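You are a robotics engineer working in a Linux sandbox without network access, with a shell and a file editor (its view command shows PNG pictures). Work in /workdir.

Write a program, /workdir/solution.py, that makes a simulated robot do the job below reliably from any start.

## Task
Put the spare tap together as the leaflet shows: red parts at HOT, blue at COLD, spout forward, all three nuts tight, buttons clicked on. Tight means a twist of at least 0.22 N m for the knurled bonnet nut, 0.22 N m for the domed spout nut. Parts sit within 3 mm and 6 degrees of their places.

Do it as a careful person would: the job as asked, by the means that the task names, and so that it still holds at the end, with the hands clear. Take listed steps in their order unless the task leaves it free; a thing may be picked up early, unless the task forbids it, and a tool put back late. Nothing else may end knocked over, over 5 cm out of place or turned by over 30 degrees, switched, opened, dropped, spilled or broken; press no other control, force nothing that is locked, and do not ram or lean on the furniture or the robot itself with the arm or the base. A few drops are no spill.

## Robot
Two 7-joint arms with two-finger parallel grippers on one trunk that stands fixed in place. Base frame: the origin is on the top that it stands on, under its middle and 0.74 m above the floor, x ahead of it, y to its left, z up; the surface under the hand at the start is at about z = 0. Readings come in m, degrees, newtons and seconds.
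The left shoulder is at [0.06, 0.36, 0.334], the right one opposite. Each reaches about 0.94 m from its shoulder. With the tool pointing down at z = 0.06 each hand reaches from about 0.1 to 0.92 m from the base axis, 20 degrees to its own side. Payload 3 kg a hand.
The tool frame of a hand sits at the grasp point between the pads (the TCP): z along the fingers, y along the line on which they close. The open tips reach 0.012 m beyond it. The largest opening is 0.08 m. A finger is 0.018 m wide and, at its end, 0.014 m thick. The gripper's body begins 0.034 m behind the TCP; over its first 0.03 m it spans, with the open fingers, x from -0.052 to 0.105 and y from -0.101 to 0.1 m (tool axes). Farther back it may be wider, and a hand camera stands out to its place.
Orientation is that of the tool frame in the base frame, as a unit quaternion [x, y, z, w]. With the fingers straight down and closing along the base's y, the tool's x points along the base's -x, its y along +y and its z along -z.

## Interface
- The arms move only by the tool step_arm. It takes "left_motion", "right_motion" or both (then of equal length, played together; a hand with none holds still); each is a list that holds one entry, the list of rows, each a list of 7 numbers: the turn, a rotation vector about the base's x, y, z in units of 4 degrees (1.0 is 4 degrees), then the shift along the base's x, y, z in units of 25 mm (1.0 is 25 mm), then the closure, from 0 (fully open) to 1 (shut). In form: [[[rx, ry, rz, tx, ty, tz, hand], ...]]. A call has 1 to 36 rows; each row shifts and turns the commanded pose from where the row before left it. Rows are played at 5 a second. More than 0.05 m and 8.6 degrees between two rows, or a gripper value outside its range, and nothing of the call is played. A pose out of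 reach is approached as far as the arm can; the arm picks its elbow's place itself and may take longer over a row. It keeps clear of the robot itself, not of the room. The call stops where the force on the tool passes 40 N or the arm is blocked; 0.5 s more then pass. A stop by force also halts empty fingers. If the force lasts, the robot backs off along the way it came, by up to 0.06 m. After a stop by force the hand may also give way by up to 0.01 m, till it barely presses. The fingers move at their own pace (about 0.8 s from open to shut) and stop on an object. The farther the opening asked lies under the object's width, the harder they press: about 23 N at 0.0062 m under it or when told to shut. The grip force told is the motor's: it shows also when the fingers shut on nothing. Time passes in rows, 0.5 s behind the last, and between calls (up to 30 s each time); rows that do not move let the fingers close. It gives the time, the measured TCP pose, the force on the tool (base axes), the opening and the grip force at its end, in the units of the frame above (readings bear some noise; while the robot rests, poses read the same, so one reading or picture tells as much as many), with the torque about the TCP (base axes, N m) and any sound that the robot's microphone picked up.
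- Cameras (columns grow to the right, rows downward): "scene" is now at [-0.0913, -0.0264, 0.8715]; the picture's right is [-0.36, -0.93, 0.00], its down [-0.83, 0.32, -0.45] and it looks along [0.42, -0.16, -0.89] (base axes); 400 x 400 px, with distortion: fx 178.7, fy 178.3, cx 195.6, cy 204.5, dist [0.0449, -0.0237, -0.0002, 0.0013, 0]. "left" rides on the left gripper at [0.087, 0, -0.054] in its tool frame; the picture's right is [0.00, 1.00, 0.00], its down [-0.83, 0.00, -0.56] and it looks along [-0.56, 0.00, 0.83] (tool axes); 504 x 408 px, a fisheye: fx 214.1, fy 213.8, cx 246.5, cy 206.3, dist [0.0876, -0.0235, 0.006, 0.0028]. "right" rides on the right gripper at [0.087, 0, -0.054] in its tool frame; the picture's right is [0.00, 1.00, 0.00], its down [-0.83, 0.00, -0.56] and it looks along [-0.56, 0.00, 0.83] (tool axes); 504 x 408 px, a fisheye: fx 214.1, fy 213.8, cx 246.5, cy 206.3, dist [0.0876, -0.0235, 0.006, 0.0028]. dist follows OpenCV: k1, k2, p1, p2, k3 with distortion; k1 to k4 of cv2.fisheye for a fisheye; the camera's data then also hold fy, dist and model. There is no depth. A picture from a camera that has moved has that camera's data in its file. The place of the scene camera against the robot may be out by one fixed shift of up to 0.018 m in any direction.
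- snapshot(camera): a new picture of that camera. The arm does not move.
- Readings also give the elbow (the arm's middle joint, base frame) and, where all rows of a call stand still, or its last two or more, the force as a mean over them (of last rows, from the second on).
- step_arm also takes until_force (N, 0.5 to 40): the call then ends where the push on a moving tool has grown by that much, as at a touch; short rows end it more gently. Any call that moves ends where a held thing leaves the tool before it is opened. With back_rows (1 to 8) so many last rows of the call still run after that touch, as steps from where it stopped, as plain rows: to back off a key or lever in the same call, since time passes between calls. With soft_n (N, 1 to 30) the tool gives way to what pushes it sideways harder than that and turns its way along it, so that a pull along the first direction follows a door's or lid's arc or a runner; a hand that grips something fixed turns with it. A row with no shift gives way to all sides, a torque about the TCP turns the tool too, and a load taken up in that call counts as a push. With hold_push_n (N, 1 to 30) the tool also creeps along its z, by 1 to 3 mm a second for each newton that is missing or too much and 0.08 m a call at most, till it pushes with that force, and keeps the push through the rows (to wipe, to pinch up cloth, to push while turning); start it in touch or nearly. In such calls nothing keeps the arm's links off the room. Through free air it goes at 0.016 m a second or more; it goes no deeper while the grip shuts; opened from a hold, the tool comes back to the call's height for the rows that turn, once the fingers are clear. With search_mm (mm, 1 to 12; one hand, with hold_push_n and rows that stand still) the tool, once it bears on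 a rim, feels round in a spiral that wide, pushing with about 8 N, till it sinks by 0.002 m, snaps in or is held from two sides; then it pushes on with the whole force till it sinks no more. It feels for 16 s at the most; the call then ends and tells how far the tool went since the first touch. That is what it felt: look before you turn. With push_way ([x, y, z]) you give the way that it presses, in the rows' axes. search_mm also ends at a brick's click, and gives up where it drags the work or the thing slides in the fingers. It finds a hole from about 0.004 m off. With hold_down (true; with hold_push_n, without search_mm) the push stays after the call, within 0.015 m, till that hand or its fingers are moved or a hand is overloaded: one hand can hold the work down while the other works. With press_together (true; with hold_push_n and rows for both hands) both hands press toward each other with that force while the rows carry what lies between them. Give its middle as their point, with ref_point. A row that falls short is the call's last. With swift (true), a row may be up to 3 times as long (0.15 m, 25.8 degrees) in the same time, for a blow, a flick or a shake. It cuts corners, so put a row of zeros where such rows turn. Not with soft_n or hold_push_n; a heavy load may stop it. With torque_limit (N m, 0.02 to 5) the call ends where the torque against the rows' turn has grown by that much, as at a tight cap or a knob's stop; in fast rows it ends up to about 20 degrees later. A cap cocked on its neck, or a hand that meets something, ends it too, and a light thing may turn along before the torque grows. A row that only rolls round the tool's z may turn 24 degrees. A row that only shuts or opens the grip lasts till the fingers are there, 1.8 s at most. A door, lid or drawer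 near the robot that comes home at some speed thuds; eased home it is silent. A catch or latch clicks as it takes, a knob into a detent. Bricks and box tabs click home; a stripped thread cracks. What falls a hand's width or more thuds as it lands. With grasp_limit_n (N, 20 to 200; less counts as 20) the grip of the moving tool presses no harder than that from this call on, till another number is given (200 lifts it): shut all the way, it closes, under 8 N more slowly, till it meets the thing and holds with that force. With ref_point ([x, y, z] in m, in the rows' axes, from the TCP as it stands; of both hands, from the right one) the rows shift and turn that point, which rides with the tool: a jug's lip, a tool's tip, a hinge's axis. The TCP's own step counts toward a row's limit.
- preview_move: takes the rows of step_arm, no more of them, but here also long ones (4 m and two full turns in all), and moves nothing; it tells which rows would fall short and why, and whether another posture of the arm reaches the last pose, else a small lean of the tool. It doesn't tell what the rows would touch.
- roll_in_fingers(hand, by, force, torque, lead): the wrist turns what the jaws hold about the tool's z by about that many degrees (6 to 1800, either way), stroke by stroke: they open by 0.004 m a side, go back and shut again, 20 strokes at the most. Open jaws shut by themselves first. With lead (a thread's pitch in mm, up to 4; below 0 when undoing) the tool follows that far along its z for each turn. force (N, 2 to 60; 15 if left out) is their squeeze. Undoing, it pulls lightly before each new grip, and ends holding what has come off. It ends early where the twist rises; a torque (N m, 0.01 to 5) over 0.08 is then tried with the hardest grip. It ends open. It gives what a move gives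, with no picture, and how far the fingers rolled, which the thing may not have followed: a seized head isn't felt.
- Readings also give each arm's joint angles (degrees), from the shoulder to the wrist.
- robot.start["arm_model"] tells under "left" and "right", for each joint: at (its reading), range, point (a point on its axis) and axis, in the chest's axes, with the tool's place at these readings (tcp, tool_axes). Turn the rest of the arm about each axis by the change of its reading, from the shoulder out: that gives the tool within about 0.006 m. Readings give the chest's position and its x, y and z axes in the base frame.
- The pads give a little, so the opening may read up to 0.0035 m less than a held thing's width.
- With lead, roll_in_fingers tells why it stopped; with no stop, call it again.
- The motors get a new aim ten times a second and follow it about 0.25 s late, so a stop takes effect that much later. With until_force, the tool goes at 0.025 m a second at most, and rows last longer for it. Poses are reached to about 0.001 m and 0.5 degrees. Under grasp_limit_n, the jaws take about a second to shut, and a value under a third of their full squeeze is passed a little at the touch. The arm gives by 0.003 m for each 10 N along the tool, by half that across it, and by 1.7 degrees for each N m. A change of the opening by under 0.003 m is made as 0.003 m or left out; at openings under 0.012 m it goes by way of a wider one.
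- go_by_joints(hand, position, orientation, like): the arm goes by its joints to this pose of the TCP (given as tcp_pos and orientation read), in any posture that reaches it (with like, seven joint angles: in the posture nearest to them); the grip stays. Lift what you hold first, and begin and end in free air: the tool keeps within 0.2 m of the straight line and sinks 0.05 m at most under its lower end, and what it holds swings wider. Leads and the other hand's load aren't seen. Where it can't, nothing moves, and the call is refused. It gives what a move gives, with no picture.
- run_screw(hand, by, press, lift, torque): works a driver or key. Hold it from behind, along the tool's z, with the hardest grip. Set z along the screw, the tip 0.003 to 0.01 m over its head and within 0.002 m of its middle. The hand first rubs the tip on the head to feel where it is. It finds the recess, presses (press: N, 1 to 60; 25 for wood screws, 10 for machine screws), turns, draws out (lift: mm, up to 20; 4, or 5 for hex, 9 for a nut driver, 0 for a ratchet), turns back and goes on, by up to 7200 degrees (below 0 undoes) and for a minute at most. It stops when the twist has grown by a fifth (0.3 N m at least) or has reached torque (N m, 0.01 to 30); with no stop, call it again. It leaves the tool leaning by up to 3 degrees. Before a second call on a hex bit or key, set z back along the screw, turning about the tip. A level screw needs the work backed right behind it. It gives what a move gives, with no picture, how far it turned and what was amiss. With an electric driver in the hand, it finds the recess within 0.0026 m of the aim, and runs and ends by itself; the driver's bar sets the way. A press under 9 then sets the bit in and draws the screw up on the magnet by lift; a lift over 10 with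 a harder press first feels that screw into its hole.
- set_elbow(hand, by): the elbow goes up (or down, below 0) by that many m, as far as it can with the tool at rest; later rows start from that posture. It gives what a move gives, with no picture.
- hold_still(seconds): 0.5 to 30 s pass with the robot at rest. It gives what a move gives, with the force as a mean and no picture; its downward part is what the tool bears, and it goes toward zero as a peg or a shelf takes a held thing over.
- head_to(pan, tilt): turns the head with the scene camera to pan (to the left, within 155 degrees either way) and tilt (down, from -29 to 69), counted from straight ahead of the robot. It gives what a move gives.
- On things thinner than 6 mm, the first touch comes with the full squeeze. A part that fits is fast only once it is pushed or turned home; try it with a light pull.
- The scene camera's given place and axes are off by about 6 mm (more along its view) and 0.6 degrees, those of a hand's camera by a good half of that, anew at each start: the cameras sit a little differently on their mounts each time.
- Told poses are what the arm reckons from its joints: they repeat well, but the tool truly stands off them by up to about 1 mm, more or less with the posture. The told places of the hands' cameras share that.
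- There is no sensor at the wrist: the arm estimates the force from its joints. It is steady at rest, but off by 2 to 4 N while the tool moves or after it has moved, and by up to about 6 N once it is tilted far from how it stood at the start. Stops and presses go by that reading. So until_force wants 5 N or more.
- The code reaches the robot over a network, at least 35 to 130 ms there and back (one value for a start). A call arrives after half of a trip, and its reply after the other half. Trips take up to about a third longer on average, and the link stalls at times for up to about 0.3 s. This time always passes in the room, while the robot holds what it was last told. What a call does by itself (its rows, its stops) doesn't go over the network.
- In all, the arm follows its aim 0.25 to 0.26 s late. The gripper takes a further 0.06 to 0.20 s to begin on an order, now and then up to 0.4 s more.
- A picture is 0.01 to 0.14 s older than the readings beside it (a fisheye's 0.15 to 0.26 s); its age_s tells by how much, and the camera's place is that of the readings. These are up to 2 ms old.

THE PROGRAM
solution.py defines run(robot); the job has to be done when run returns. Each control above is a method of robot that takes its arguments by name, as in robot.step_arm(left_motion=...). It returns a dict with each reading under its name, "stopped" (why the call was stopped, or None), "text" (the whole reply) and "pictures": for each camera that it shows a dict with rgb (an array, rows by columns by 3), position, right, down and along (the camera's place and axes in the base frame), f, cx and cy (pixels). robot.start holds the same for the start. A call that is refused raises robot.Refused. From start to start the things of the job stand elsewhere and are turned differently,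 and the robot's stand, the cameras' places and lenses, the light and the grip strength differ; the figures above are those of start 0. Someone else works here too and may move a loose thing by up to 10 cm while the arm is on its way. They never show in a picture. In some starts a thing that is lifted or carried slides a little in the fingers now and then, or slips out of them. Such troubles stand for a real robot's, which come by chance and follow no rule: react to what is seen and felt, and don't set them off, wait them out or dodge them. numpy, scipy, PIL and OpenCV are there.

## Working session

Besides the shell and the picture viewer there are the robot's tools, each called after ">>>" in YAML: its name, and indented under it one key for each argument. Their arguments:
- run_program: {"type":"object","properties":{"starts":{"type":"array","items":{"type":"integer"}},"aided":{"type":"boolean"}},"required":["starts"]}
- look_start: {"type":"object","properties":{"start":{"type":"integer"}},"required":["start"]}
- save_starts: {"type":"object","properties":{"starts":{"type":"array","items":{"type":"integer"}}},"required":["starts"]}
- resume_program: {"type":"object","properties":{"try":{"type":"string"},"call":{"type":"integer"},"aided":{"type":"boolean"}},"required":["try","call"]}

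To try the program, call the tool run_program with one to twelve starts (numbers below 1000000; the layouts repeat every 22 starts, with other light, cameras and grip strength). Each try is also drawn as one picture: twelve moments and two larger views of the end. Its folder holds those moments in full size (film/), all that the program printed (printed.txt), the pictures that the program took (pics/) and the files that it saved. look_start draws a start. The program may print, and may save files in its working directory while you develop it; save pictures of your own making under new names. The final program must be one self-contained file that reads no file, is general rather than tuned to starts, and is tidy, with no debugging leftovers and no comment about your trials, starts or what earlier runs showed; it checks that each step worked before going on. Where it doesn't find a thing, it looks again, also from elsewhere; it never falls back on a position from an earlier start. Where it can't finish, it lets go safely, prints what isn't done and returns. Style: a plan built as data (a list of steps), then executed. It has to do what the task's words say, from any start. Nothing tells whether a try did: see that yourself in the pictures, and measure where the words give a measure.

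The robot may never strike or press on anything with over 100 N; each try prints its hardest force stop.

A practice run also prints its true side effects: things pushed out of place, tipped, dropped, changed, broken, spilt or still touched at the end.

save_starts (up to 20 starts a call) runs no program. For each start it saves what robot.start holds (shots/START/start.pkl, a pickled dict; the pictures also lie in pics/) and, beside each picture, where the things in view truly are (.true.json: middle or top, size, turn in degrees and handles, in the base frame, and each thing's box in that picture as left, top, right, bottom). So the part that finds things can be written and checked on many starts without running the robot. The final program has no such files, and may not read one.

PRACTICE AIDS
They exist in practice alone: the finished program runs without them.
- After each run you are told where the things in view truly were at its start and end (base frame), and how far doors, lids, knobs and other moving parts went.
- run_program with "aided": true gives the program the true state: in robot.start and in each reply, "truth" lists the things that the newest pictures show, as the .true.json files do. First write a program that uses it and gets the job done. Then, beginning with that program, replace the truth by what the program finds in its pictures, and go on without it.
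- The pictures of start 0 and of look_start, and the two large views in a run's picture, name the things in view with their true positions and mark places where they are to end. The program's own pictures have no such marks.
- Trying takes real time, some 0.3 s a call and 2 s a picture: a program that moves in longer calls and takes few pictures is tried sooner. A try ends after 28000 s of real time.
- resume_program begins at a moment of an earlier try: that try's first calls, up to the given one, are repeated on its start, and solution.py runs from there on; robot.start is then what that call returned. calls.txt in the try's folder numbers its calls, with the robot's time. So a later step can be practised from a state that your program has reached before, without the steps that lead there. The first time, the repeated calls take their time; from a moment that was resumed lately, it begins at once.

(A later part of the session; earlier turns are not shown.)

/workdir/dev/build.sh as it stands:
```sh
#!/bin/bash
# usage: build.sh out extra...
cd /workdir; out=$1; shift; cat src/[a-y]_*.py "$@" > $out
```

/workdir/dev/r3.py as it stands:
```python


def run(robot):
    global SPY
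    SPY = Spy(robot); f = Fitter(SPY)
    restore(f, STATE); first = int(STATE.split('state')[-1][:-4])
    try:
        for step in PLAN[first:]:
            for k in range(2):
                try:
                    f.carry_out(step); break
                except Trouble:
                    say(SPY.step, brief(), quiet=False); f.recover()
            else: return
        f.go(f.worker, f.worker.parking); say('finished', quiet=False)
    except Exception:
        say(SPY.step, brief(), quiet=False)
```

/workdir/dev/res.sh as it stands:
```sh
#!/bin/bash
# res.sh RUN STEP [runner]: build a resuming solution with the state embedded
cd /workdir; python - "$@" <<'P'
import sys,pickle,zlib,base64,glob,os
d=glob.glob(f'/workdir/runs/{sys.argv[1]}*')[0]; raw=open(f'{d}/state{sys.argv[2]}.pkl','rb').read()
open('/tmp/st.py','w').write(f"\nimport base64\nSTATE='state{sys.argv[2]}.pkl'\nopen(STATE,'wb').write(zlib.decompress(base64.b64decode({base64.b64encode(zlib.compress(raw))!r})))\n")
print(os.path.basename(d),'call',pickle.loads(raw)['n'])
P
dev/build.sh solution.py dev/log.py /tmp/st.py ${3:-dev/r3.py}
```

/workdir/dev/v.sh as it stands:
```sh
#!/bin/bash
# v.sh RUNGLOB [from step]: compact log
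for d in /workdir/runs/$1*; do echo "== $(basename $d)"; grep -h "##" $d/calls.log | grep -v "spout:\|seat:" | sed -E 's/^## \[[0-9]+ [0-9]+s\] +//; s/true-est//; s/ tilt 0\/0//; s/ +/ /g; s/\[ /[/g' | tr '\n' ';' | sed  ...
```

```bash
cd /workdir
dev/v.sh 034_start3 | cut -c1-1100; dev/v.sh 034_start5 | cut -c1-900
```

```text
== 034_start3
tap [440.5 -200.2 0. ] -0.11 [array([-7. , 4.3, -1.6, -2.9, 6.1, 2.8]), array([2.2, -0.1, 1.1, -4.5, 2.7, -5.9])];aside bearing ring;close bearing ring [210.2 -292.8] right lean40 0.95 moved [0.1 -0.5] [-0.3 0.3 0. ];held [1.1 0.3 0. ] op36.2;set aside bearing ring [280.1 -604.1 0. ];aside bearing ring;close bearing ring [274.4 -192.1] right lean10 0.95 moved [0.2 -1.5] [-0.5 1.7 -0. ];held [-0.5 2.6 -0. ] op36.7;set aside bearing ring [328. -108.2 0. ];
 0 rubber seat at HOT;close rubber seat [144.9 -203.9] left lean15 0.84 moved [0.7 -1.7] [-0.6 1.7 0. ];held [-0.6 1.7 1. ] tilt 2/0 op14.3;set aside rubber seat [167.9 68.1 -0. ];close rubber seat [167.9 68.1] right lean0 0.83 moved [0.6 0.6] [-0.6 0.3 0. ];held [-1.6 0.3 -1. ] op14.6;held [-0.5 0.8 0.3] op14.6;port [-0.1 -1.1];foot 0.8 [0.8 0. 0.2] ;done [-0.5 2.4 -0. ];
 1 rubber seat at COLD;aside domed nut;close domed nut [360.9 330.3] right lean0 None;scan [360.9 330.3 11. ];1 Trouble: the right arm was stopped: it fell short of its way @ carry_out:1838 > fetch:1633 > take:1488 > try_go:1248 > follow:1046;
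 1 rubber seat at COLD;close rubber seat [340. 351.9] right lean0 None;scan [340. 351.9 5.3];close rubber seat [431.6 271.8] right lean0 0.46 moved [-3.5 2. ] no truth;1 Trouble: the hand met something over the rubber seat @ carry_out:1838 > fetch:1633 > take:1503;
 1 rubber seat at COLD;close rubber seat [428.1 273.8] right lean0 0.50 moved [-3.7 -0.2] no truth;1 Trouble: the rubber seat is not between the fingers as it should be @ carry_out:1838 > fetch:1633 > take:1505 > close_on:1516 > check_grip:1521;scan [424.4 273.7 5.3];
 2 red cartridge at HOT;close red cartridge [533.6 40.7] right lean10 0.90 moved [-0.1 -0.7] [-0.5 0.9 -0. ];held [-0.5 0.9 -0. ] op8.1;held [-0.7 0.2 0.6] op8.1;port [-0. -0.4];foot -0.2 [1. 1.2 1.3] ;done [-0.6 1.7 -0. ];
 3 blue cartridge at COLD;close blue cartridge [153.7 -146.6] right lean30 0.90 moved [1.2 -0. ] [-0.9 0.7 -0. ];held [0.3 0.3 -0.5] op8.1;held [-0.4 0.4 -0.5] op8.1;port [-0.6 -0.9];foot 0.4 [-1.4 -0.7 0.2] ;done [0.3 1.1 -0. ];
 4 bonnet nut at HOT;close bonnet nut [403.2 133.9] right lean0 0.93 moved [-0. -1.3] [-0.2 1.4 -0. ];held [-1.2 0.4 -0. ] op33.2;held [-0.1 0.9 0.7] op33.2;port [0. 0.5];foot -0.3 [0.7 -0.5 1.3] ;done [-0.7 -0.2 -0. ];
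 5 bonnet nut at COLD;close bonnet nut [329.8 -11.9] right lean0 0.94 moved [-0.5 -0.5] [-0.3 0.4 -0. ];held [-1.3 0.4 -0. ] op33.5;held [-0.3 0.2 -0.6] op33.2;port [-1. 0.5];foot 1.1 [3.7 -0.2 0. ] ;done [0.7 -0.3 1. ];
 6 knob at HOT;close knob [318.4 194.1] right lean0 0.69 moved [0.6 -0.5] [-1. 0.4 0. ];held [-1. 0.4 0. ] op45.1;held [-0.7 0.2 0.4] op45.1;port [-0.4 -1.5];foot 0.1 [0.9 2.3 1.4] ;done [0.7 1.7 -0. ];
 7 knob at COLD;close knob [261.6 90.2] right lean0 0.52 moved [0.9 0.6] [-1.5 -0.8 0. ];held [-1.5 0.2 0. ] op44.3;held [0.1 0.6 0.3] op44.0;port [-1.1 -1.1];foot -0.5 [1. -0.1 1.4] ;done [0.8 1.4 -0. ] tilt 1/0;
 8 red button at HOT;close red button [344.2 -201.7] right lean0 0.81 moved [0.4 -0.6] [-0.5 1.3 0. ];held [-0.5 0.3 0. ] op17.0;held [-0.7 0.2 -0.6] op17.0;port [0.3 -0.1];foot 0.2 [0.9 1.1 1.9] heard: snap;done [-0. 0.4 -0. ];
 9 blue button at COLD;close blue button [345.4 -270.2] right lean0 0.83 moved [-0.2 -0.8] [-0.2 1. 0. ];held [0.4 0.3 -0.7] op17.0;held [0.4 0.2 -0.4] op17.0;port [-1.1 -0.3];foot 0.6 [0.8 0.3 1.6] heard: snap;done [0.8 0.5 -0. ];
 10 diverter at the post;close diverter [382.3 -217.3] right lean30 0.48 moved [-0.4 0.1] [0.1 0.2 -0. ];held [-5.2 0. -0. ] tilt 20/0 op6.7;held [-1.9 3.5 -1.3] tilt 17/0 op6.7;port [0.9 -1.9];foot -0.3 [0.6 -0.3 0.3] ;done [-1.3 2.1 -0. ];
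 11 bearing ring at the post;close bearing ring [280.1 -604.1] right lean0 0.92 moved [2.7 1.1] [1.2 -0. -0. ];held [1.2 -0. -0. ] op36.2;held [-0.5 1.2 -0.1] op36.2;port [-0.5 -1. ];foot 0.0 [1.6 0.2 0.3] ;done [-0. 1.2 -0. ];
 12 spout at the post;close spout [261.6 -393.6] right lean16 0.23 moved [0. 0.] [-0.5 0.3 -2.1] tilt 17/16 yaw 43.0/45;held [0.5 0.3 -1.1] tilt 17/16 yaw 44.0/45 op17.5;held [-0.6 -0.5 -2. ] tilt 2/0 yaw -91.0/270 op17.5;held [-0.6 -0.5 -2. ] tilt 2/0 yaw -91.0/270 op17.5;refit [-1.6 -0.2 -3.5] tilt 2/8 yaw -91.0/268;port [0. 0.];foot -1.8 [3. -0.6 4.1] ;done [-6.5 -1.9 -16. ] tilt 38/0 yaw -89.0/270;
 13 bearing ring at the post;close bearing ring [328. -108.2] right lean30 0.95 moved [0.1 1.1] [-0.1 0.1 -0. ];held [-0.1 0.1 -1. ] op36.7;held [0.5 0.2 0.9] tilt 2/0 op36.5;port [0. 0.];13 Trouble: the right arm was stopped: stopped in row 3 (right hand): the held thing left the tool; the commanded pose is now the measured one @ carry_out:1840 > lower:1772 > move:1051 > follow:1046;scan [442.2 -198.8 116. ];
 13 bearing ring at the post;scan [440.6 -100.2 0. ];scan [440.3 -300.2 0. ];13 Trouble: no bearing ring is to be seen @ carry_out:1838 > fetch:1628 > find:1611;
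 13 bearing ring at the post;scan [440.6 -100.2 0. ];scan [440.3 -300.2 0. ];13 Trouble: no bearing ring is to be seen @ carry_out:1838 > fetch:1628 > find:1611;

== 034_start5
tap [389.8 -150. 0. ] -0.03 [array([-2.8, -2. , -0.8, -1.5, -6. , -9.7]), array([2.3, -0.2, -2.5, -14.1, 3.8, -1.9])];
 0 rubber seat at HOT;close rubber seat [296.8 -10.1] right lean0 0.84 moved [-0. -1.1] [-0.8 1.2 -0. ];held [-0.8 1.2 -0. ] op14.4;held [-0.9 1. 0.6] tilt 1/0 op14.4;port [0.8 -1.9];foot 0.2 [0.8 -1.7 2.1] ;done [0.3 2. -0. ];
 1 rubber seat at COLD;close rubber seat [305. 69.3] right lean0 0.84 moved [-0.8 -0.3] [-0.2 -0. -0. ];held [0.8 -0. -0. ] op14.0;held [0.2 1. -0.4] op14.0;port [-0.2 -1.2];foot 0.3 [0.5 -1.4 2.1] ;done [1.4 1.3 -0. ];
 2 red cartridge at HOT;close red cartridge [237.1 111.6] right lean0 0.88 moved [-0.2 -0.8] [0.1 0.2 0. ];held [0.1 0.2 -1. ] op8.3;held [0.1 0. -0.4] op8.3;port [0.1 -0.8];foot 0.7 [-0.7 -0.8 2.9] ;done [0. 0.9 -0. ];
 3 blue cartridge at COLD;close blue cartridge [399.1 129.8] right lean0 0.91 moved [-0.6 0.1] [0.5 0.1 0. ];held [0.5 1.1 0. ] op8.3;held [0.7 0.4 -0.6] op8.3;port [-0.5 -0.8];foot 0.4 [-2.1 -2. 2.2] ;done [0.7 0.8 -0. ];
 4 bonnet nut at HOT;close bonnet nut [136.8 112.6] right lean0 0.94 moved [-0.3 -1. ] [-0.6 0.5 -0. ];held [-0.6 -0.5 -1. ] op33.7;held [-0.9 1. -0.6] op33.7;port [1.1 -0.8];foot 1.3 [-0.5 -0.1 1.2] ;done [-1. 0.8 1. ];
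 5 bonnet nut at COLD;close bonnet nut [343.6 250. ] right lean0 0.93 moved [-0.3 -0.8] [-0.3 -0.2 -0. ];held [-0.3 -0.2 -0. ] op33.1;held [0.7 0.5 0.4] op33.1;port [0.8 -0.2];foot 0.6 [0.2 -0.8 1.8] ;done [-0.6 0.2 4. ];
 6 knob at HOT;close knob [77.5 -164.9] right lean40 0.83 moved [-0.8 -0.2] [0.3 0.1 0. ];held [0.5 0.6 -0.3] op45.2;set aside knob [312.2 148.3 0. ];close knob [312.2 148.3] right lean0 0.63 moved [-0.5 -1.1] [0.2 1.8 -0. ];held [0.2 0.8 -0. ] op45.0;held [0.1 1. 0.4] op45.0;port [-0.3 1.4];foot 0.0 [-0.3 -0.4 1.8] ;done [0.5 -0.4 -0. ];
 7 knob at COLD;close knob [288.3 -70.7] right lean0 0.75 moved [-0.8 -0.5] [0.5 0.2 -0. ];7 Trouble: the right arm was stopped: stopped in row 5 (right hand): the held thing left the tool; the commanded pose is now the measured one @ carry_out:1838 > fetch:1633 > take:1507 > move:1051 > follow:1046;scan [287.5 -71.2 54. ];
 7 knob at COLD;close knob [283. -74.1] right lean0 0.79 moved [0.3 0.1] [-0.3 1. -0. ];held [-0.3 0. -0. ] op45.2;held [0.3 0.5 -0.7] op45.2;port [-0.3 -0.4];foot 2.6 [0.5 -0.2 1.5] ;done [0.5 0.4 2. ];
 8 red button at HOT;close red button [245.1 -143.1] right lean10 0.73 moved [-1.2 -0.6] [1.2 0.7 -0. ];held [0.2 0.7 -0. ] tilt 2/0 op17.3;held [1.1 1. 0.4] tilt 2/0 op17.3;port [-0.9 -1.1];foot -0.4 [1.7 -1.4 4.6] heard: snap;done [1. 1.1 -0. ];
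 9 blue button at COLD;close blue button [313.6 -218.2] right lean0 0.83 moved [-0.3 0.5] [0.7 -0.3 -0. ];held [0.7 -0.7 1. ] op17.1;held [0.2 0. 1.4] op17.1;port [-1.7 0. ];foot -0.3 [-0.8 -2.3 1.2] ;done [0.9 0. 2. ];
 10 diverter at the post;close diverter [236.9 194.5] right lean0 0.59 moved [-0.7 -0.9] [0.8 0.4 -0. ];held [-0.7 0.9 0.3] op7.0;held [0.2 1. -0.1] op7.0;port [-0.5 -2. ];foot 0.3 [0. -1.8 2. ] ;done [0.7 1. -0. ];
 11 bearing ring at the post;close bearing ring [156.4 -152.2] right lean30 0.95 moved [-0.3 -0.9] [-0.1 1. 0. ];held [-0.1 1. 0. ] op36.9;held [0.2 1. 0.9] op36.9;port [0.3 -0.8];foot -34.9 [-3.6 -1.4 13.3] ;done [-0.1 0.8 -0. ];
 12 spout at the post;close spout [251.4 -433.2] left lean21 0.18 moved [0. 0.] [0.7 -0.3 -0.6] tilt 14/13 yaw 179.0/180;held [-0.3 0.7 -1.6] tilt 14/13 yaw 179.0/180 op17.5;pass left 120 stations 110.0 40.0 roll -106;held [-0.3 -0.5 -1.7] tilt 44/48 yaw -89.0/-77 op17.6;pass right 190 stations 40.0 115.0 roll 84;held [-0. 0.3 -0.6] tilt 19/21 yaw -89.0/-86 op17.3;pass left 100 stations 115.0 39.0 roll -16;held [-0.5 0.6 -1.8] tilt 42/38 yaw -89.0/260 op17.6;pass right 160 stations 39.0 115.0 roll 144;held [-0.5 1.1 0. ] tilt 69/65 yaw -90.0/254 op17.5;pass left 140 stations 114.0 40.0 roll 4;held [-0.5 1. -0.3] tilt 79/75 yaw -92.0/253 op17.6;held [0.2 -0. -1.1] tilt 4/0 yaw -92.0/270 op17.6;held [-0.8 1. -1.1] tilt 4/0 yaw -92.0/270 op17.6;refit [-0.2 0.7 -2.2] tilt 4/4 yaw -92.0/268;port [0.1 -1. ];foot -1.5 [-1. -0.1 4.3] ;done [-1. -0. -3.] tilt 3/0 yaw -89.0/270;
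 13 bearing ring at the post;close bearing ring [198.1 -262.2] left lean15 0.94 moved [-0.4 -1. ] [0.3 1.2 0. ];13 Trouble: the left arm was stopped: stopped in row 5 (left hand): the held thing left the tool; the commanded pose is now the measured one @ carry_out:1838 > fetch:1633 > take:1507 > move:1051 > follow:1046;scan [197.7 -263.2 44. ];
 13 bearing ring at the post;close bearing ring [199.7 -263.4] left lean15 0.94 moved [-0.5 -0.4] [-0.2 0.7 0. ];held [-0.2 0.7 1. ] op36.5;set aside bearing ring [312.1 147.9 -0. ];close bearing ring [312.1 147.9] right lean0 0.92 moved [0.6 0.3] [0.3 -0.2 -0. ];held [-0.7 -0.2 1. ] op36.7;held [0.2 0. -0.1] op36.5;port [-0.1 -0.3];foot 1.2 [-2.6 -1.4 2.7] ;done [1.2 0.3 1. ] tilt 3/0;
 14 domed nut at the post;close domed nut [368.7 68.7] right lean0 None;scan [368.7 68.7 11. ];close domed nut [443.9 110.7] right lean0 0.60 moved [0.2 0.1] [-0.2 0.2 -0. ];held [-0.2 -0.8 -0. ] op37.1;held [1.2 1. -0.1] op37.1;port [2.1 0.6];foot 0.1 [-4.2 -1.2 -1.2] ;done [-2. -0.6 3. ];finished;
```

```bash
cd /workdir && wc -l src/*.py dev/*.py && ls runs | tail -20
```

```text
    98 src/a_head.py
   243 src/b_view.py
   200 src/b_wfit.py
    61 src/c_tap.py
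    66 src/c_tz_room.py
   132 src/d_parts.py
   107 src/e_spout.py
   170 src/g_arm.py
   123 src/h_bench.py
   137 src/i_scout.py
   303 src/j_handle.py
   207 src/k_fit.py
    24 src/l_plan.py
    44 dev/arm0.py
    40 dev/base.py
    54 dev/cam.py
    54 dev/collect.py
    50 dev/data.py
     4 dev/ed.py
    61 dev/fake.py
    13 dev/fk.py
  1871 dev/lib.py
  1844 dev/lib_old.py
    83 dev/log.py
    19 dev/r1.py
    11 dev/r2.py
    17 dev/r3.py
     8 dev/show.py
     9 dev/t1.py
    11 dev/t10.py
    13 dev/t11.py
    20 dev/t12.py
    19 dev/t13.py
    13 dev/t14.py
    34 dev/t2.py
     5 dev/t20.py
     9 dev/t21.py
    17 dev/t22.py
    31 dev/t23.py
    14 dev/t24.py
    10 dev/t25.py
     7 dev/t26.py
    11 dev/t27.py
    18 dev/t28.py
    11 dev/t29.py
    42 dev/t3.py
    18 dev/t4.py
    14 dev/t5.py
    10 dev/t6.py
    13 dev/t7.py
     9 dev/t8.py
    53 dev/t9.py
    66 dev/x0.py
     7 dev/x1.py
  6528 total
027_start1
028_start1
029_start10
029_start2
029_start3
029_start4
029_start5
029_start6
029_start7
029_start9
030_start5
031_start5
032_start5
033_start5
034_start2
034_start3
034_start4
034_start5
034_start6
034_start7
```

```bash
cd /workdir && cat src/a_head.py src/b_view.py src/b_wfit.py
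```

```text
"""Assemble the spare tap as its leaflet shows.

The hand cameras survey the table, find the tap and calibrate themselves on
its three brass ports. The leaflet is held as a list of steps; each step finds
its part, picks it, fits it and checks the result before the next one begins.

Lengths are in metres and angles in degrees, in the robot's base frame, unless
a table says millimetres.
"""
import copy
import functools
import itertools
from dataclasses import dataclass, field

import cv2
import numpy as np
from scipy import ndimage, stats
from scipy.spatial.transform import Rotation

MM = 0.001
UP = np.array([0.0, 0.0, 1.0])


class Trouble(Exception):
    """Something did not go as it should; the step may be tried again."""


# ---------------------------------------------------------------- geometry

def vec(*values):
    return np.array(values, float)


def unit(v):
    return v / (np.linalg.norm(v, axis=-1, keepdims=True) + 1e-12)


def cross(a, b):
    return a[..., [1, 2, 0]] * b[..., [2, 0, 1]] - a[..., [2, 0, 1]] * b[..., [1, 2, 0]]


def length(v):
    return float(np.linalg.norm(v))


def turn(axis, degrees):
    """Rotation matrix about 'x', 'y', 'z' or a vector."""
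    axis = np.eye(3)["xyz".index(axis)] if isinstance(axis, str) else unit(axis)
    return Rotation.from_rotvec(axis * degrees, degrees=True).as_matrix()


def wrap(degrees):
    return (degrees + 180.0) % 360.0 - 180.0


def bearing(v):
    return float(np.degrees(np.arctan2(v[1], v[0])))


def angle_between(a, b):
    return float(np.degrees(np.arccos(np.clip(unit(a) @ unit(b), -1, 1))))


def angle_apart(one, other):
    """Between two orientations."""
    return float(np.degrees(Rotation.from_matrix(one @ other.T).magnitude()))


@dataclass
class Pose:
    """A place and an orientation; a @ b puts b, given in a's frame, into a's parent frame."""
    p: np.ndarray
    R: np.ndarray = field(default_factory=lambda: np.eye(3))

    def __matmul__(self, other):
        if isinstance(other, Pose):
            return Pose(self.p + self.R @ other.p, self.R @ other.R)
        return self.p + np.asarray(other) @ self.R.T

    def __add__(self, shift):
        return Pose(self.p + shift, self.R)

    def inverse(self):
        return Pose(-self.R.T @ self.p, self.R.T)

    def local(self, points):
        return (np.asarray(points) - self.p) @ self.R

    def nudged(self, change):
        """Shifted by change[:3] and turned about its own origin by change[3:] (radians)."""
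        return Pose(self.p + change[:3], Rotation.from_rotvec(change[3:]).as_matrix() @ self.R)


def pointing_down(yaw=0.0, pitch=0.0, roll=0.0):
    """Tool orientation; the camera looks along yaw, and pitch raises it over the fingers."""
    return turn("z", yaw) @ turn("x", roll) @ turn("y", pitch) @ np.diag([-1.0, 1.0, -1.0])


# ---------------------------------------------------------------- pictures

CAMERA_MOUNT = Pose(vec(0.087, 0, -0.0534), np.array([[0, -0.8268, -0.5625], [1, 0, 0], [0, -0.5625, 0.8268]]))
FIELD_OF_VIEW = 1.10    # radians from the optical axis


def hand_boxes(opening):
    """The hand as boxes in the tool frame: (low corner, high corner)."""
    gap = opening / 2 / MM
    boxes = [((-23, -103, -70), (23, 103, -34)), ((-32, -103, -108), (32, 103, -60)),
             ((-54, -18, -80), (-28, 18, -42)), ((72, -15, -83), (108, 15, -46)),
             ((28, -6, -100), (75, 6, -66)), ((-47, -47, -215), (47, 47, -108)),
             ((-25, -92, -152), (25, 92, -108))]
    for near, far, low, high, half in ((0, 15, -8, 12, 9.5), (4, 21, -18, -6, 10), (10, 27, -34, -16, 11)):
        boxes.append(((-half, gap + near, low), (half, gap + far, high)))
        boxes.append(((-half, -gap - far, low), (half, -gap - near, high)))
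    return np.array(boxes, float) * MM


def box_points(low, high, spacing):
    axes = [np.linspace(a, b, int(np.ceil((b - a) / spacing)) + 1) for a, b in zip(low, high)]
    grid = np.stack(np.meshgrid(*axes, indexing="ij"), -1)
    skin = np.ones(grid.shape[:3], bool)
    skin[1:-1, 1:-1, 1:-1] = False
    return grid[skin]


def disc(radius):
    return cv2.getStructuringElement(cv2.MORPH_ELLIPSE, (2 * radius + 1,) * 2)


def look_up(image, pixels):
    """Bilinear samples of an image at pixel positions of any shape."""
    flat = np.asarray(pixels, np.float32).reshape(-1, 2)
    count = len(flat)
    flat = np.pad(flat, ((0, -count % 256 + 256), (0, 0))).reshape(-1, 256, 2)
    out = cv2.remap(image, flat, None, cv2.INTER_LINEAR)
    return out.reshape((-1,) + image.shape[2:])[:count].reshape(np.shape(pixels)[:-1] + image.shape[2:])


def edge_grain(rgb, scale):
    """Edges of either polarity as cosine and sine of twice their normal's angle from the rows' direction."""
    tone = np.log(rgb + 20)
    dx, dy = (cv2.Sobel(tone, cv2.CV_32F, *order, scale=0.125 * scale) for order in ((0, 1), (1, 0)))
    strength = (dx * dx + dy * dy).sum(-1) + 0.04 ** 2
    return (dx * dx - dy * dy).sum(-1) / strength, 2 * (dx * dy).sum(-1) / strength


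class View:
    """A hand camera's picture with its fisheye lens and its place."""

    def __init__(self, picture, tool_place, opening, correction, gain):
        axes = np.array([picture[k] for k in ("right", "down", "along")], float).T
        self.tool = Pose(tool_place, axes @ CAMERA_MOUNT.R.T)
        self.told = self.tool @ CAMERA_MOUNT
        self.focus = vec(picture["f"], picture["fy"])
        self.middle = vec(picture["cx"], picture["cy"])
        self.lens = np.append(np.array(picture["dist"], float)[::-1], 1.0)
        self.raw = cv2.GaussianBlur(np.asarray(picture["rgb"], np.float32), (0, 0), 0.6)
        self.balance(gain)
        self.correct(correction)
        self._find_free_pixels(opening)

    def balance(self, gain):
        self.rgb = self.raw * np.asarray(gain, np.float32)

    def correct(self, correction):
        """Apply the camera's offset from its told place, given in its own frame."""
        self.pose = self.told @ Pose(np.zeros(3)).nudged(correction)

    def from_the_tool(self):
        """The same view with the tool's frame for its base, as it sees what the hand holds."""
        view = copy.copy(self)
        view.pose = self.tool.inverse() @ self.pose
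        return view

    def _pixels(self, q):
        radial = np.hypot(q[..., 0], q[..., 1]) + 1e-12
        theta = np.minimum(np.arctan2(radial, q[..., 2]), 1.5)
        scale = theta * np.polyval(self.lens, theta * theta) / radial
        return self.middle + self.focus * q[..., :2] * scale[..., None]

    def project(self, points):
        return self._pixels(self.pose.local(points))

    def _find_free_pixels(self, opening):
        """Free is 1 where the picture shows the room, 0 on the hand and outside the lens."""
        free = np.zeros(self.rgb.shape[:2], np.uint8)
        radius = self.focus[0] * FIELD_OF_VIEW * np.polyval(self.lens, FIELD_OF_VIEW ** 2)
        cv2.circle(free, tuple(int(v) for v in self.middle), int(radius), 1, -1)
        free[:2] = free[-2:] = free[:, :2] = free[:, -2:] = 0
        self.free = free.astype(np.float32)
        boxes = hand_boxes(opening)
        self.blank(self.tool @ np.concatenate([box_points(*box, 3 * MM) for box in (*boxes[:2], *boxes[-6:])]))

    def blank(self, points):
        """Ignore what lies behind these points."""
        cover = np.zeros(self.free.shape, np.uint8)
        u, v = np.rint(self.project(points)).astype(int).T
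        inside = (u >= 0) & (u < cover.shape[1]) & (v >= 0) & (v < cover.shape[0])
        cover[v[inside], u[inside]] = 1
        self.free[cv2.erode(cv2.dilate(cover, disc(8)), disc(5)) > 0] = 0

    def colours(self, points):
        """The colours at these points, and whether the picture shows them."""
        pixels = self.project(points)
        return look_up(self.rgb, pixels), look_up(self.free, pixels) > 0.99


def nearest_views(views, point, count):
    """The views that show this point, the closest first."""
    showing = [view for view in views if view.colours(np.array([point]))[1][0]]
    return sorted(showing, key=lambda view: length(view.pose.p - point))[:count]


class Grid:
    """Cells over a rectangle of the table; rows run along x, columns along y."""

    def __init__(self, low, high, cell):
        self.low, self.cell = np.array(low[:2], float), cell
        self.xy = np.stack(np.meshgrid(np.arange(low[0], high[0], cell), np.arange(low[1], high[1], cell),
                                       indexing="ij"), -1)
        self.shape = self.xy.shape[:2]

    @classmethod
    def around(cls, centre, reach, cell):
        return cls(np.array(centre[:2]) - reach, np.array(centre[:2]) + reach, cell)

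    def at_height(self, z):
        return np.dstack([self.xy, np.full(self.shape, z)])

    def cells(self, points):
        """Indices of the cells under these points; the nearest cell for a point outside."""
        index = np.rint((points[..., :2] - self.low) / self.cell).astype(int)
        return index[..., 0].clip(0, self.shape[0] - 1), index[..., 1].clip(0, self.shape[1] - 1)

    def read(self, image, points):
        return look_up(np.asarray(image, np.float32), ((points[..., :2] - self.low) / self.cell)[..., ::-1])

    def peaks(self, score, apart, least):
        """Local maxima as (score, xy), the best first."""
        top = (score == ndimage.maximum_filter(score, int(apart / self.cell) * 2 + 1)) & (score > least)
        return sorted(((float(score[i, j]), self.xy[i, j]) for i, j in np.argwhere(top)), key=lambda t: -t[0])


def ramp(value, zero, one):
    return np.clip((value - zero) / (one - zero), 0, 1)


def brass(rgb):
    r, g, b = np.moveaxis(rgb, -1, 0) + 10
    return ramp(g / b, 1.25, 2.1) * ramp(g / r, 0.55, 0.68) * ramp(g / r, 1.1, 0.95)


def red(rgb):
    r, g, b = np.moveaxis(rgb, -1, 0) + 6
    return ramp(r / np.maximum(g, b), 1.3, 2.1) * ramp(b / g, 0.55, 0.75)


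def blue(rgb):
    r, g, b = np.moveaxis(rgb, -1, 0) + 6
    return ramp(b / r, 1.35, 2.0) * ramp(b / g, 1.15, 1.5)


def yellowness(rgb):
    return (rgb[..., 0] + rgb[..., 1]) / 2 - rgb[..., 2]


def whiteness(rgb):
    return np.log(np.minimum(np.minimum(rgb[..., 0], rgb[..., 1]), rgb[..., 2]) + 20)


def darkness(rgb):
    return -np.log(np.maximum(np.maximum(rgb[..., 0], rgb[..., 1]), rgb[..., 2]) + 20)


@functools.lru_cache(maxsize=None)
def band(inner, outer, cell):
    """A kernel that takes the mean between two radii, and the bearing of each of its cells."""
    steps = np.arange(-int(outer / cell) - 1, int(outer / cell) + 2) * cell
    x, y = np.meshgrid(steps, steps, indexing="ij")
    kernel = ramp(np.hypot(x, y), inner - cell / 2, inner + cell / 2) * ramp(np.hypot(x, y), outer + cell / 2, outer - cell / 2)
    return (kernel / kernel.sum()).astype(np.float32), np.arctan2(y, x).astype(np.float32)


class Layer:
    """One view laid flat on level points, with evidence for circles and colours in it."""

    def __init__(self, view, points, cell):
        self.cell = cell
        self.rgb, self.shown = view.colours(points)

    def edge(self):
        return edge_grain(self.rgb, MM / self.cell)

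    def mean(self, image, inner, outer):
        return cv2.filter2D(np.asarray(image, np.float32), -1, band(inner, outer, self.cell)[0])

    def circle(self, radius):
        """How much of a circle of this radius about each cell is drawn by edges."""
        kernel, angle = band(radius - 0.7 * MM, radius + 0.7 * MM, self.cell)
        return sum(cv2.filter2D(part, -1, kernel * wave(2 * angle)) for part, wave in zip(self.edge, (np.cos, np.sin)))


def fuse(views, grid, z, measure, count=1, margin=0.0, doubt=0.2):
    """The mean of the maps that measure makes of each view's layer at this height; near and steep views count most."""
    def worth(view, points):
        sight = view.pose.p - points
        return np.maximum(sight[..., 2], 0) ** 3 / np.square(sight).sum(-1) ** 2.5
    points = grid.at_height(z).astype(np.float32)
    total, weights = np.zeros((count,) + grid.shape, np.float32), np.full(grid.shape, doubt, np.float32)
    for view in views:
        useful = np.argwhere(view.colours(points[::8, ::8])[1] & (worth(view, points[::8, ::8]) > 0.7)) * 8
        if len(useful):
            window = tuple(slice(max(low - 12, 0), high + 12) for low, high in zip(useful.min(0), useful.max(0)))
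            layer = Layer(view, points[window], grid.cell)
            weight = worth(view, points[window]) * cv2.erode(layer.shown.astype(np.uint8), disc(int(margin / grid.cell)))
            total[:, window[0], window[1]] += weight * measure(layer)
            weights[window] += weight
    return total / weights


class Turned:
    """A grid's maps turned so that their rows run along a heading, where strips are quickly summed."""

    def __init__(self, grid, heading):
        self.grid, self.side = grid, int(np.hypot(*grid.shape))
        R = turn("z", -heading)[:2, :2]
        self.matrix = np.column_stack([R, vec(*grid.shape[::-1]) / 2 - R @ vec(self.side, self.side) / 2])

    def of(self, image):
        return cv2.warpAffine(image, self.matrix, (self.side,) * 2, flags=cv2.INTER_LINEAR | cv2.WARP_INVERSE_MAP)

    def back(self, image):
        return cv2.warpAffine(image, self.matrix, self.grid.shape[::-1])

    def strip(self, image, half, offset=(0, 0)):
        """The mean over a rectangle of these half sides (along, across), so far from each cell."""
        size = [2 * int(side / self.grid.cell) + 1 for side in half[::-1]]
        return np.roll(cv2.blur(image, size), [-round(shift / self.grid.cell) for shift in offset], (0, 1))


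# ---------------------------------------------------------------- shapes and their outlines

def spokes(axis, radius, spacing):
    """Unit vectors round an axis, about one spacing apart at this radius."""
    u = unit(cross(axis, vec(0.3, 0.5, 0.8)))
    angles = np.linspace(0, 2 * np.pi, max(8, int(2 * np.pi * radius / spacing)), endpoint=False)
    return np.outer(np.cos(angles), u) + np.outer(np.sin(angles), cross(axis, u))


def midpoints(span, spacing):
    count = max(1, round(span / spacing))
    return (np.arange(count) + 0.5) / count


class Shape:
    """A rigid thing made of round pieces, each (one end, other end, radius), with rims of holes."""

    def __init__(self, pieces, holes=()):
        self.pieces = [(vec(*a) * MM, vec(*b) * MM, r * MM) for a, b, r in pieces]
        self.holes = [(vec(*centre) * MM, r * MM) for centre, r in holes]
        self.skin, self.normals, self.owner = self._surface(2.5 * MM)

    @classmethod
    def turned(cls, steps, holes=()):
        """A part turned about z: steps are (low, high, radius) and holes (height, radius), in mm."""
        return cls([((0, 0, low), (0, 0, high), r) for low, high, r in steps], [((0, 0, z), r) for z, r in holes])

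    def _surface(self, spacing):
        """Points on the outer surface, with their normals and the piece that each lies on."""
        points, normals, owner = [], [], []
        for index, (a, b, radius) in enumerate(self.pieces):
            axis = unit(b - a)
            bands = [(a + t * (b - a), radius, None) for t in midpoints(length(b - a), spacing)]
            for end, outward in ((a, -axis), (b, axis)):
                bore = max([r for centre, r in self.holes if length(centre - end) < MM], default=0.0)
                bands += [(end, bore + t * (radius - bore), outward) for t in midpoints(radius - bore, spacing)]
            for centre, r, outward in bands:
                radial = spokes(axis, r, spacing)
                points.append(centre + r * radial)
                normals.append(radial if outward is None else np.tile(outward, (len(radial), 1)))
                owner.append(np.full(len(radial), index))
        points, normals, owner = map(np.concatenate, (points, normals, owner))
        outer = self.distance(points + 0.5 * MM * normals) > 0
        return points[outer], normals[outer], owner[outer]

    def distance(self, points):
        """Of points from the shape, with its holes filled; below 0 inside."""
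        nearest = np.inf
        for a, b, radius in self.pieces:
            axis = unit(b - a)
            along = (points - a) @ axis
            across = np.linalg.norm(points - a - along[..., None] * axis, axis=-1)
            nearest = np.minimum(nearest, np.maximum(across - radius, np.maximum(-along, along - length(b - a))))
        return nearest

    def hides(self, eye, points, grow=-0.3 * MM, beyond=1.0):
        """Whether the line of sight from the eye to each point passes through the shape."""
        hidden = np.zeros(len(points), bool)
        sight = points - eye
        for a, b, radius in self.pieces:
            axis = unit(b - a)
            along, start = sight @ axis + 1e-12, (eye - a) @ axis
            across, offset = sight - np.outer(along, axis), eye - a - start * axis
            square = (across * across).sum(1) + 1e-12
            middle = -(across @ offset) / square
            spread = middle ** 2 - (offset @ offset - (radius + grow) ** 2) / square
            half = np.sqrt(np.maximum(spread, 0))
            ends = np.sort([(-grow - start) / along, (length(b - a) + grow - start) / along], axis=0)
            hidden |= (spread > 0) & (np.maximum(middle - half, ends[0]) < np.minimum(np.minimum(middle + half, ends[1]), beyond))
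        return hidden

    def outline(self, eye, spacing=1.5 * MM, creases=True):
        """Visible edge points as seen from the eye (own frame), with their outward normals."""
        points, normals, is_hole = [], [], []

        def rim(centre, axis, radius, outward, hole):
            radial = spokes(axis, radius, spacing)
            normal = unit(cross(cross(axis, radial), centre + radius * radial - eye))
            points.append(centre + radius * radial)
            normals.append(normal * np.sign((normal * (-radial if hole else radial + outward)).sum(1, keepdims=True)))
            is_hole.append(np.full(len(radial), hole))

        for a, b, radius in self.pieces:
            axis = unit(b - a)
            rim(a, axis, radius, -axis, False)
            rim(b, axis, radius, axis, False)
            toward = eye - a - (eye - a) @ axis * axis
            if length(toward) > 1.2 * radius:
                cosine = radius / length(toward)
                steps = np.linspace(0, 1, int(length(b - a) / spacing) + 2)[1:-1, None]
                for side in (1, -1):
                    normal = cosine * unit(toward) + side * np.sqrt(1 - cosine ** 2) * cross(axis, unit(toward))
                    points.append(a + steps * (b - a) + radius * normal)
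                    normals.append(np.tile(normal, (len(steps), 1)))
                    is_hole.append(np.zeros(len(steps), bool))
        for centre, radius in self.holes:
            rim(centre, UP, radius, 0, True)
        points, normals, is_hole = map(np.concatenate, (points, normals, is_hole))
        through = is_hole & (len(self.holes) == 2)
        for centre, radius in self.holes:
            crossing = eye + (points - eye) * ((centre[2] - eye[2]) / (points[:, 2:] - eye[2] + 1e-12))
            through &= np.linalg.norm(crossing[:, :2], axis=1) < radius + 0.01 * MM
        keep = through | ~self.hides(eye, points)
        if not creases:
            keep &= is_hole | ~self.hides(eye, points + 0.6 * MM * normals, 0, 9.0)
        return points[keep], normals[keep]


@dataclass
class Edges:
    """Outline points of a shape and where one view shows edges for them."""
    view: View
    points: np.ndarray
    normals: np.ndarray
    found: np.ndarray
    weights: np.ndarray

    def misses(self, pose):
        """Distances in pixels between the outline at this pose and the edges."""
        return ((self.view.project(pose @ self.points) - self.found) * self.normals).sum(1)


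def drawn_outline(view, shape, pose, spacing, creases):
    """A shape's visible outline: its points, their pixels and their outward normals in the picture."""
    eye = pose.local(view.pose.p)
    points, outward = shape.outline(eye, spacing, creases)
    pixels = view.project(pose @ points)
    along = cross(outward, unit(points - eye))
    normals = unit(view.project(pose @ (points + 0.2 * MM * along)) - pixels)[:, ::-1] * (1, -1)
    normals *= np.sign(((view.project(pose @ (points + 0.2 * MM * outward)) - pixels) * normals).sum(1))[:, None]
    return points, pixels, normals


def find_edges(view, shape, pose, reach, creases=True, spacing=1.5 * MM, tone=None):
    """The strongest edge within reach (pixels) across each visible outline point."""
    points, pixels, normals = drawn_outline(view, shape, pose, spacing, creases)
    tangents = normals[:, ::-1] * (1, -1)
    offsets = np.arange(-reach - 1, reach + 1.01, 0.5)
    line = pixels[:, None] + offsets[:, None] * normals[:, None]
    shown = look_up(view.free, line).min(1) > 0.99
    profile = sum(look_up(view.rgb, line + side * tangents[:, None]) for side in (-1, 0, 1)) / 3
    if tone is None:
        slope = np.linalg.norm(profile[:, 2:] - profile[:, :-2], axis=-1)
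    else:
        slope = np.maximum(tone(profile[:, :-2]) - tone(profile[:, 2:]), 0)
    offsets = offsets[1:-1]
    peak = (slope * np.exp(-0.5 * (offsets / reach) ** 2))[:, 1:-1].argmax(1) + 1
    before, top, after = (slope[np.arange(len(peak)), peak + k] for k in (-1, 0, 1))
    shift = offsets[peak] + 0.5 * np.clip(0.5 * (after - before) / np.maximum(2 * top - before - after, 1e-3), -1, 1)
    weights = top / (top + 12) * (top >= np.maximum(before, after))
    return Edges(view, *(a[shown] for a in (points, normals, pixels + shift[:, None] * normals, weights)))


def silhouette(views, shape, pose, tone, contrast, shifts=((0, 0, 0),)):
    """The share of a shape's silhouette along which the tone falls off, for each shift of the pose."""
    total, count = 0.0, 8.0
    for view in views:
        points, _, normals = drawn_outline(view, shape, pose, 2 * MM, False)
        pixels = view.project(pose @ points + np.asarray(shifts)[:, None])
        inside, outside = (tone(look_up(view.rgb, pixels + side * normals)) for side in (-1.5, 1.5))
        shown = look_up(view.free, pixels + 1.5 * normals) > 0.99
        total = total + (shown * np.clip((inside - outside) / contrast, -0.3, 1)).sum(1)
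        count = count + shown.sum(1)
    return total / count


def robust_fit(misses, weights, spread, tolerance):
    """Parameters, each expected within its spread of zero, that make the misses small."""
    spread = np.asarray(spread, float)
    x = np.zeros(len(spread))
    base = misses(x)
    slopes = np.stack([(misses(spread * unit_step * 0.01) - base) / 0.01 for unit_step in np.eye(len(spread))], 1)
    for _ in range(8):
        trust = weights / (1 + ((base + slopes @ x) / tolerance) ** 2) / tolerance ** 2
        x = -np.linalg.solve(slopes.T @ (slopes * trust[:, None]) + np.eye(len(x)), slopes.T @ (trust * base))
    return x * spread


def fit_pose(views, shape, pose, spread, reaches=(4, 2.5, 1.5, 1.5), about=None, **options):
    """Draw the shape's outline onto the edges of the views; gives the pose and the share that fits.

    The spread is along and about the axes of the frame named by about, else the base's at the shape's origin.
    """
    def changed(change):
        frame = about or Pose(pose.p)
        return frame @ Pose(np.zeros(3)).nudged(change) @ frame.inverse() @ pose
    for reach in reaches:
        edges = [find_edges(view, shape, pose, reach, **options) for view in views]
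        weights = np.concatenate([e.weights for e in edges])
        if len(weights) < 12:
            return pose, 0.0

        def misses(change):
            return np.concatenate([e.misses(changed(change)) for e in edges])
        change = robust_fit(misses, weights, spread, reach / 3)
        share = float(np.mean(weights * (np.abs(misses(change)) < 0.8)))
        pose = changed(change)
    return pose, share
```

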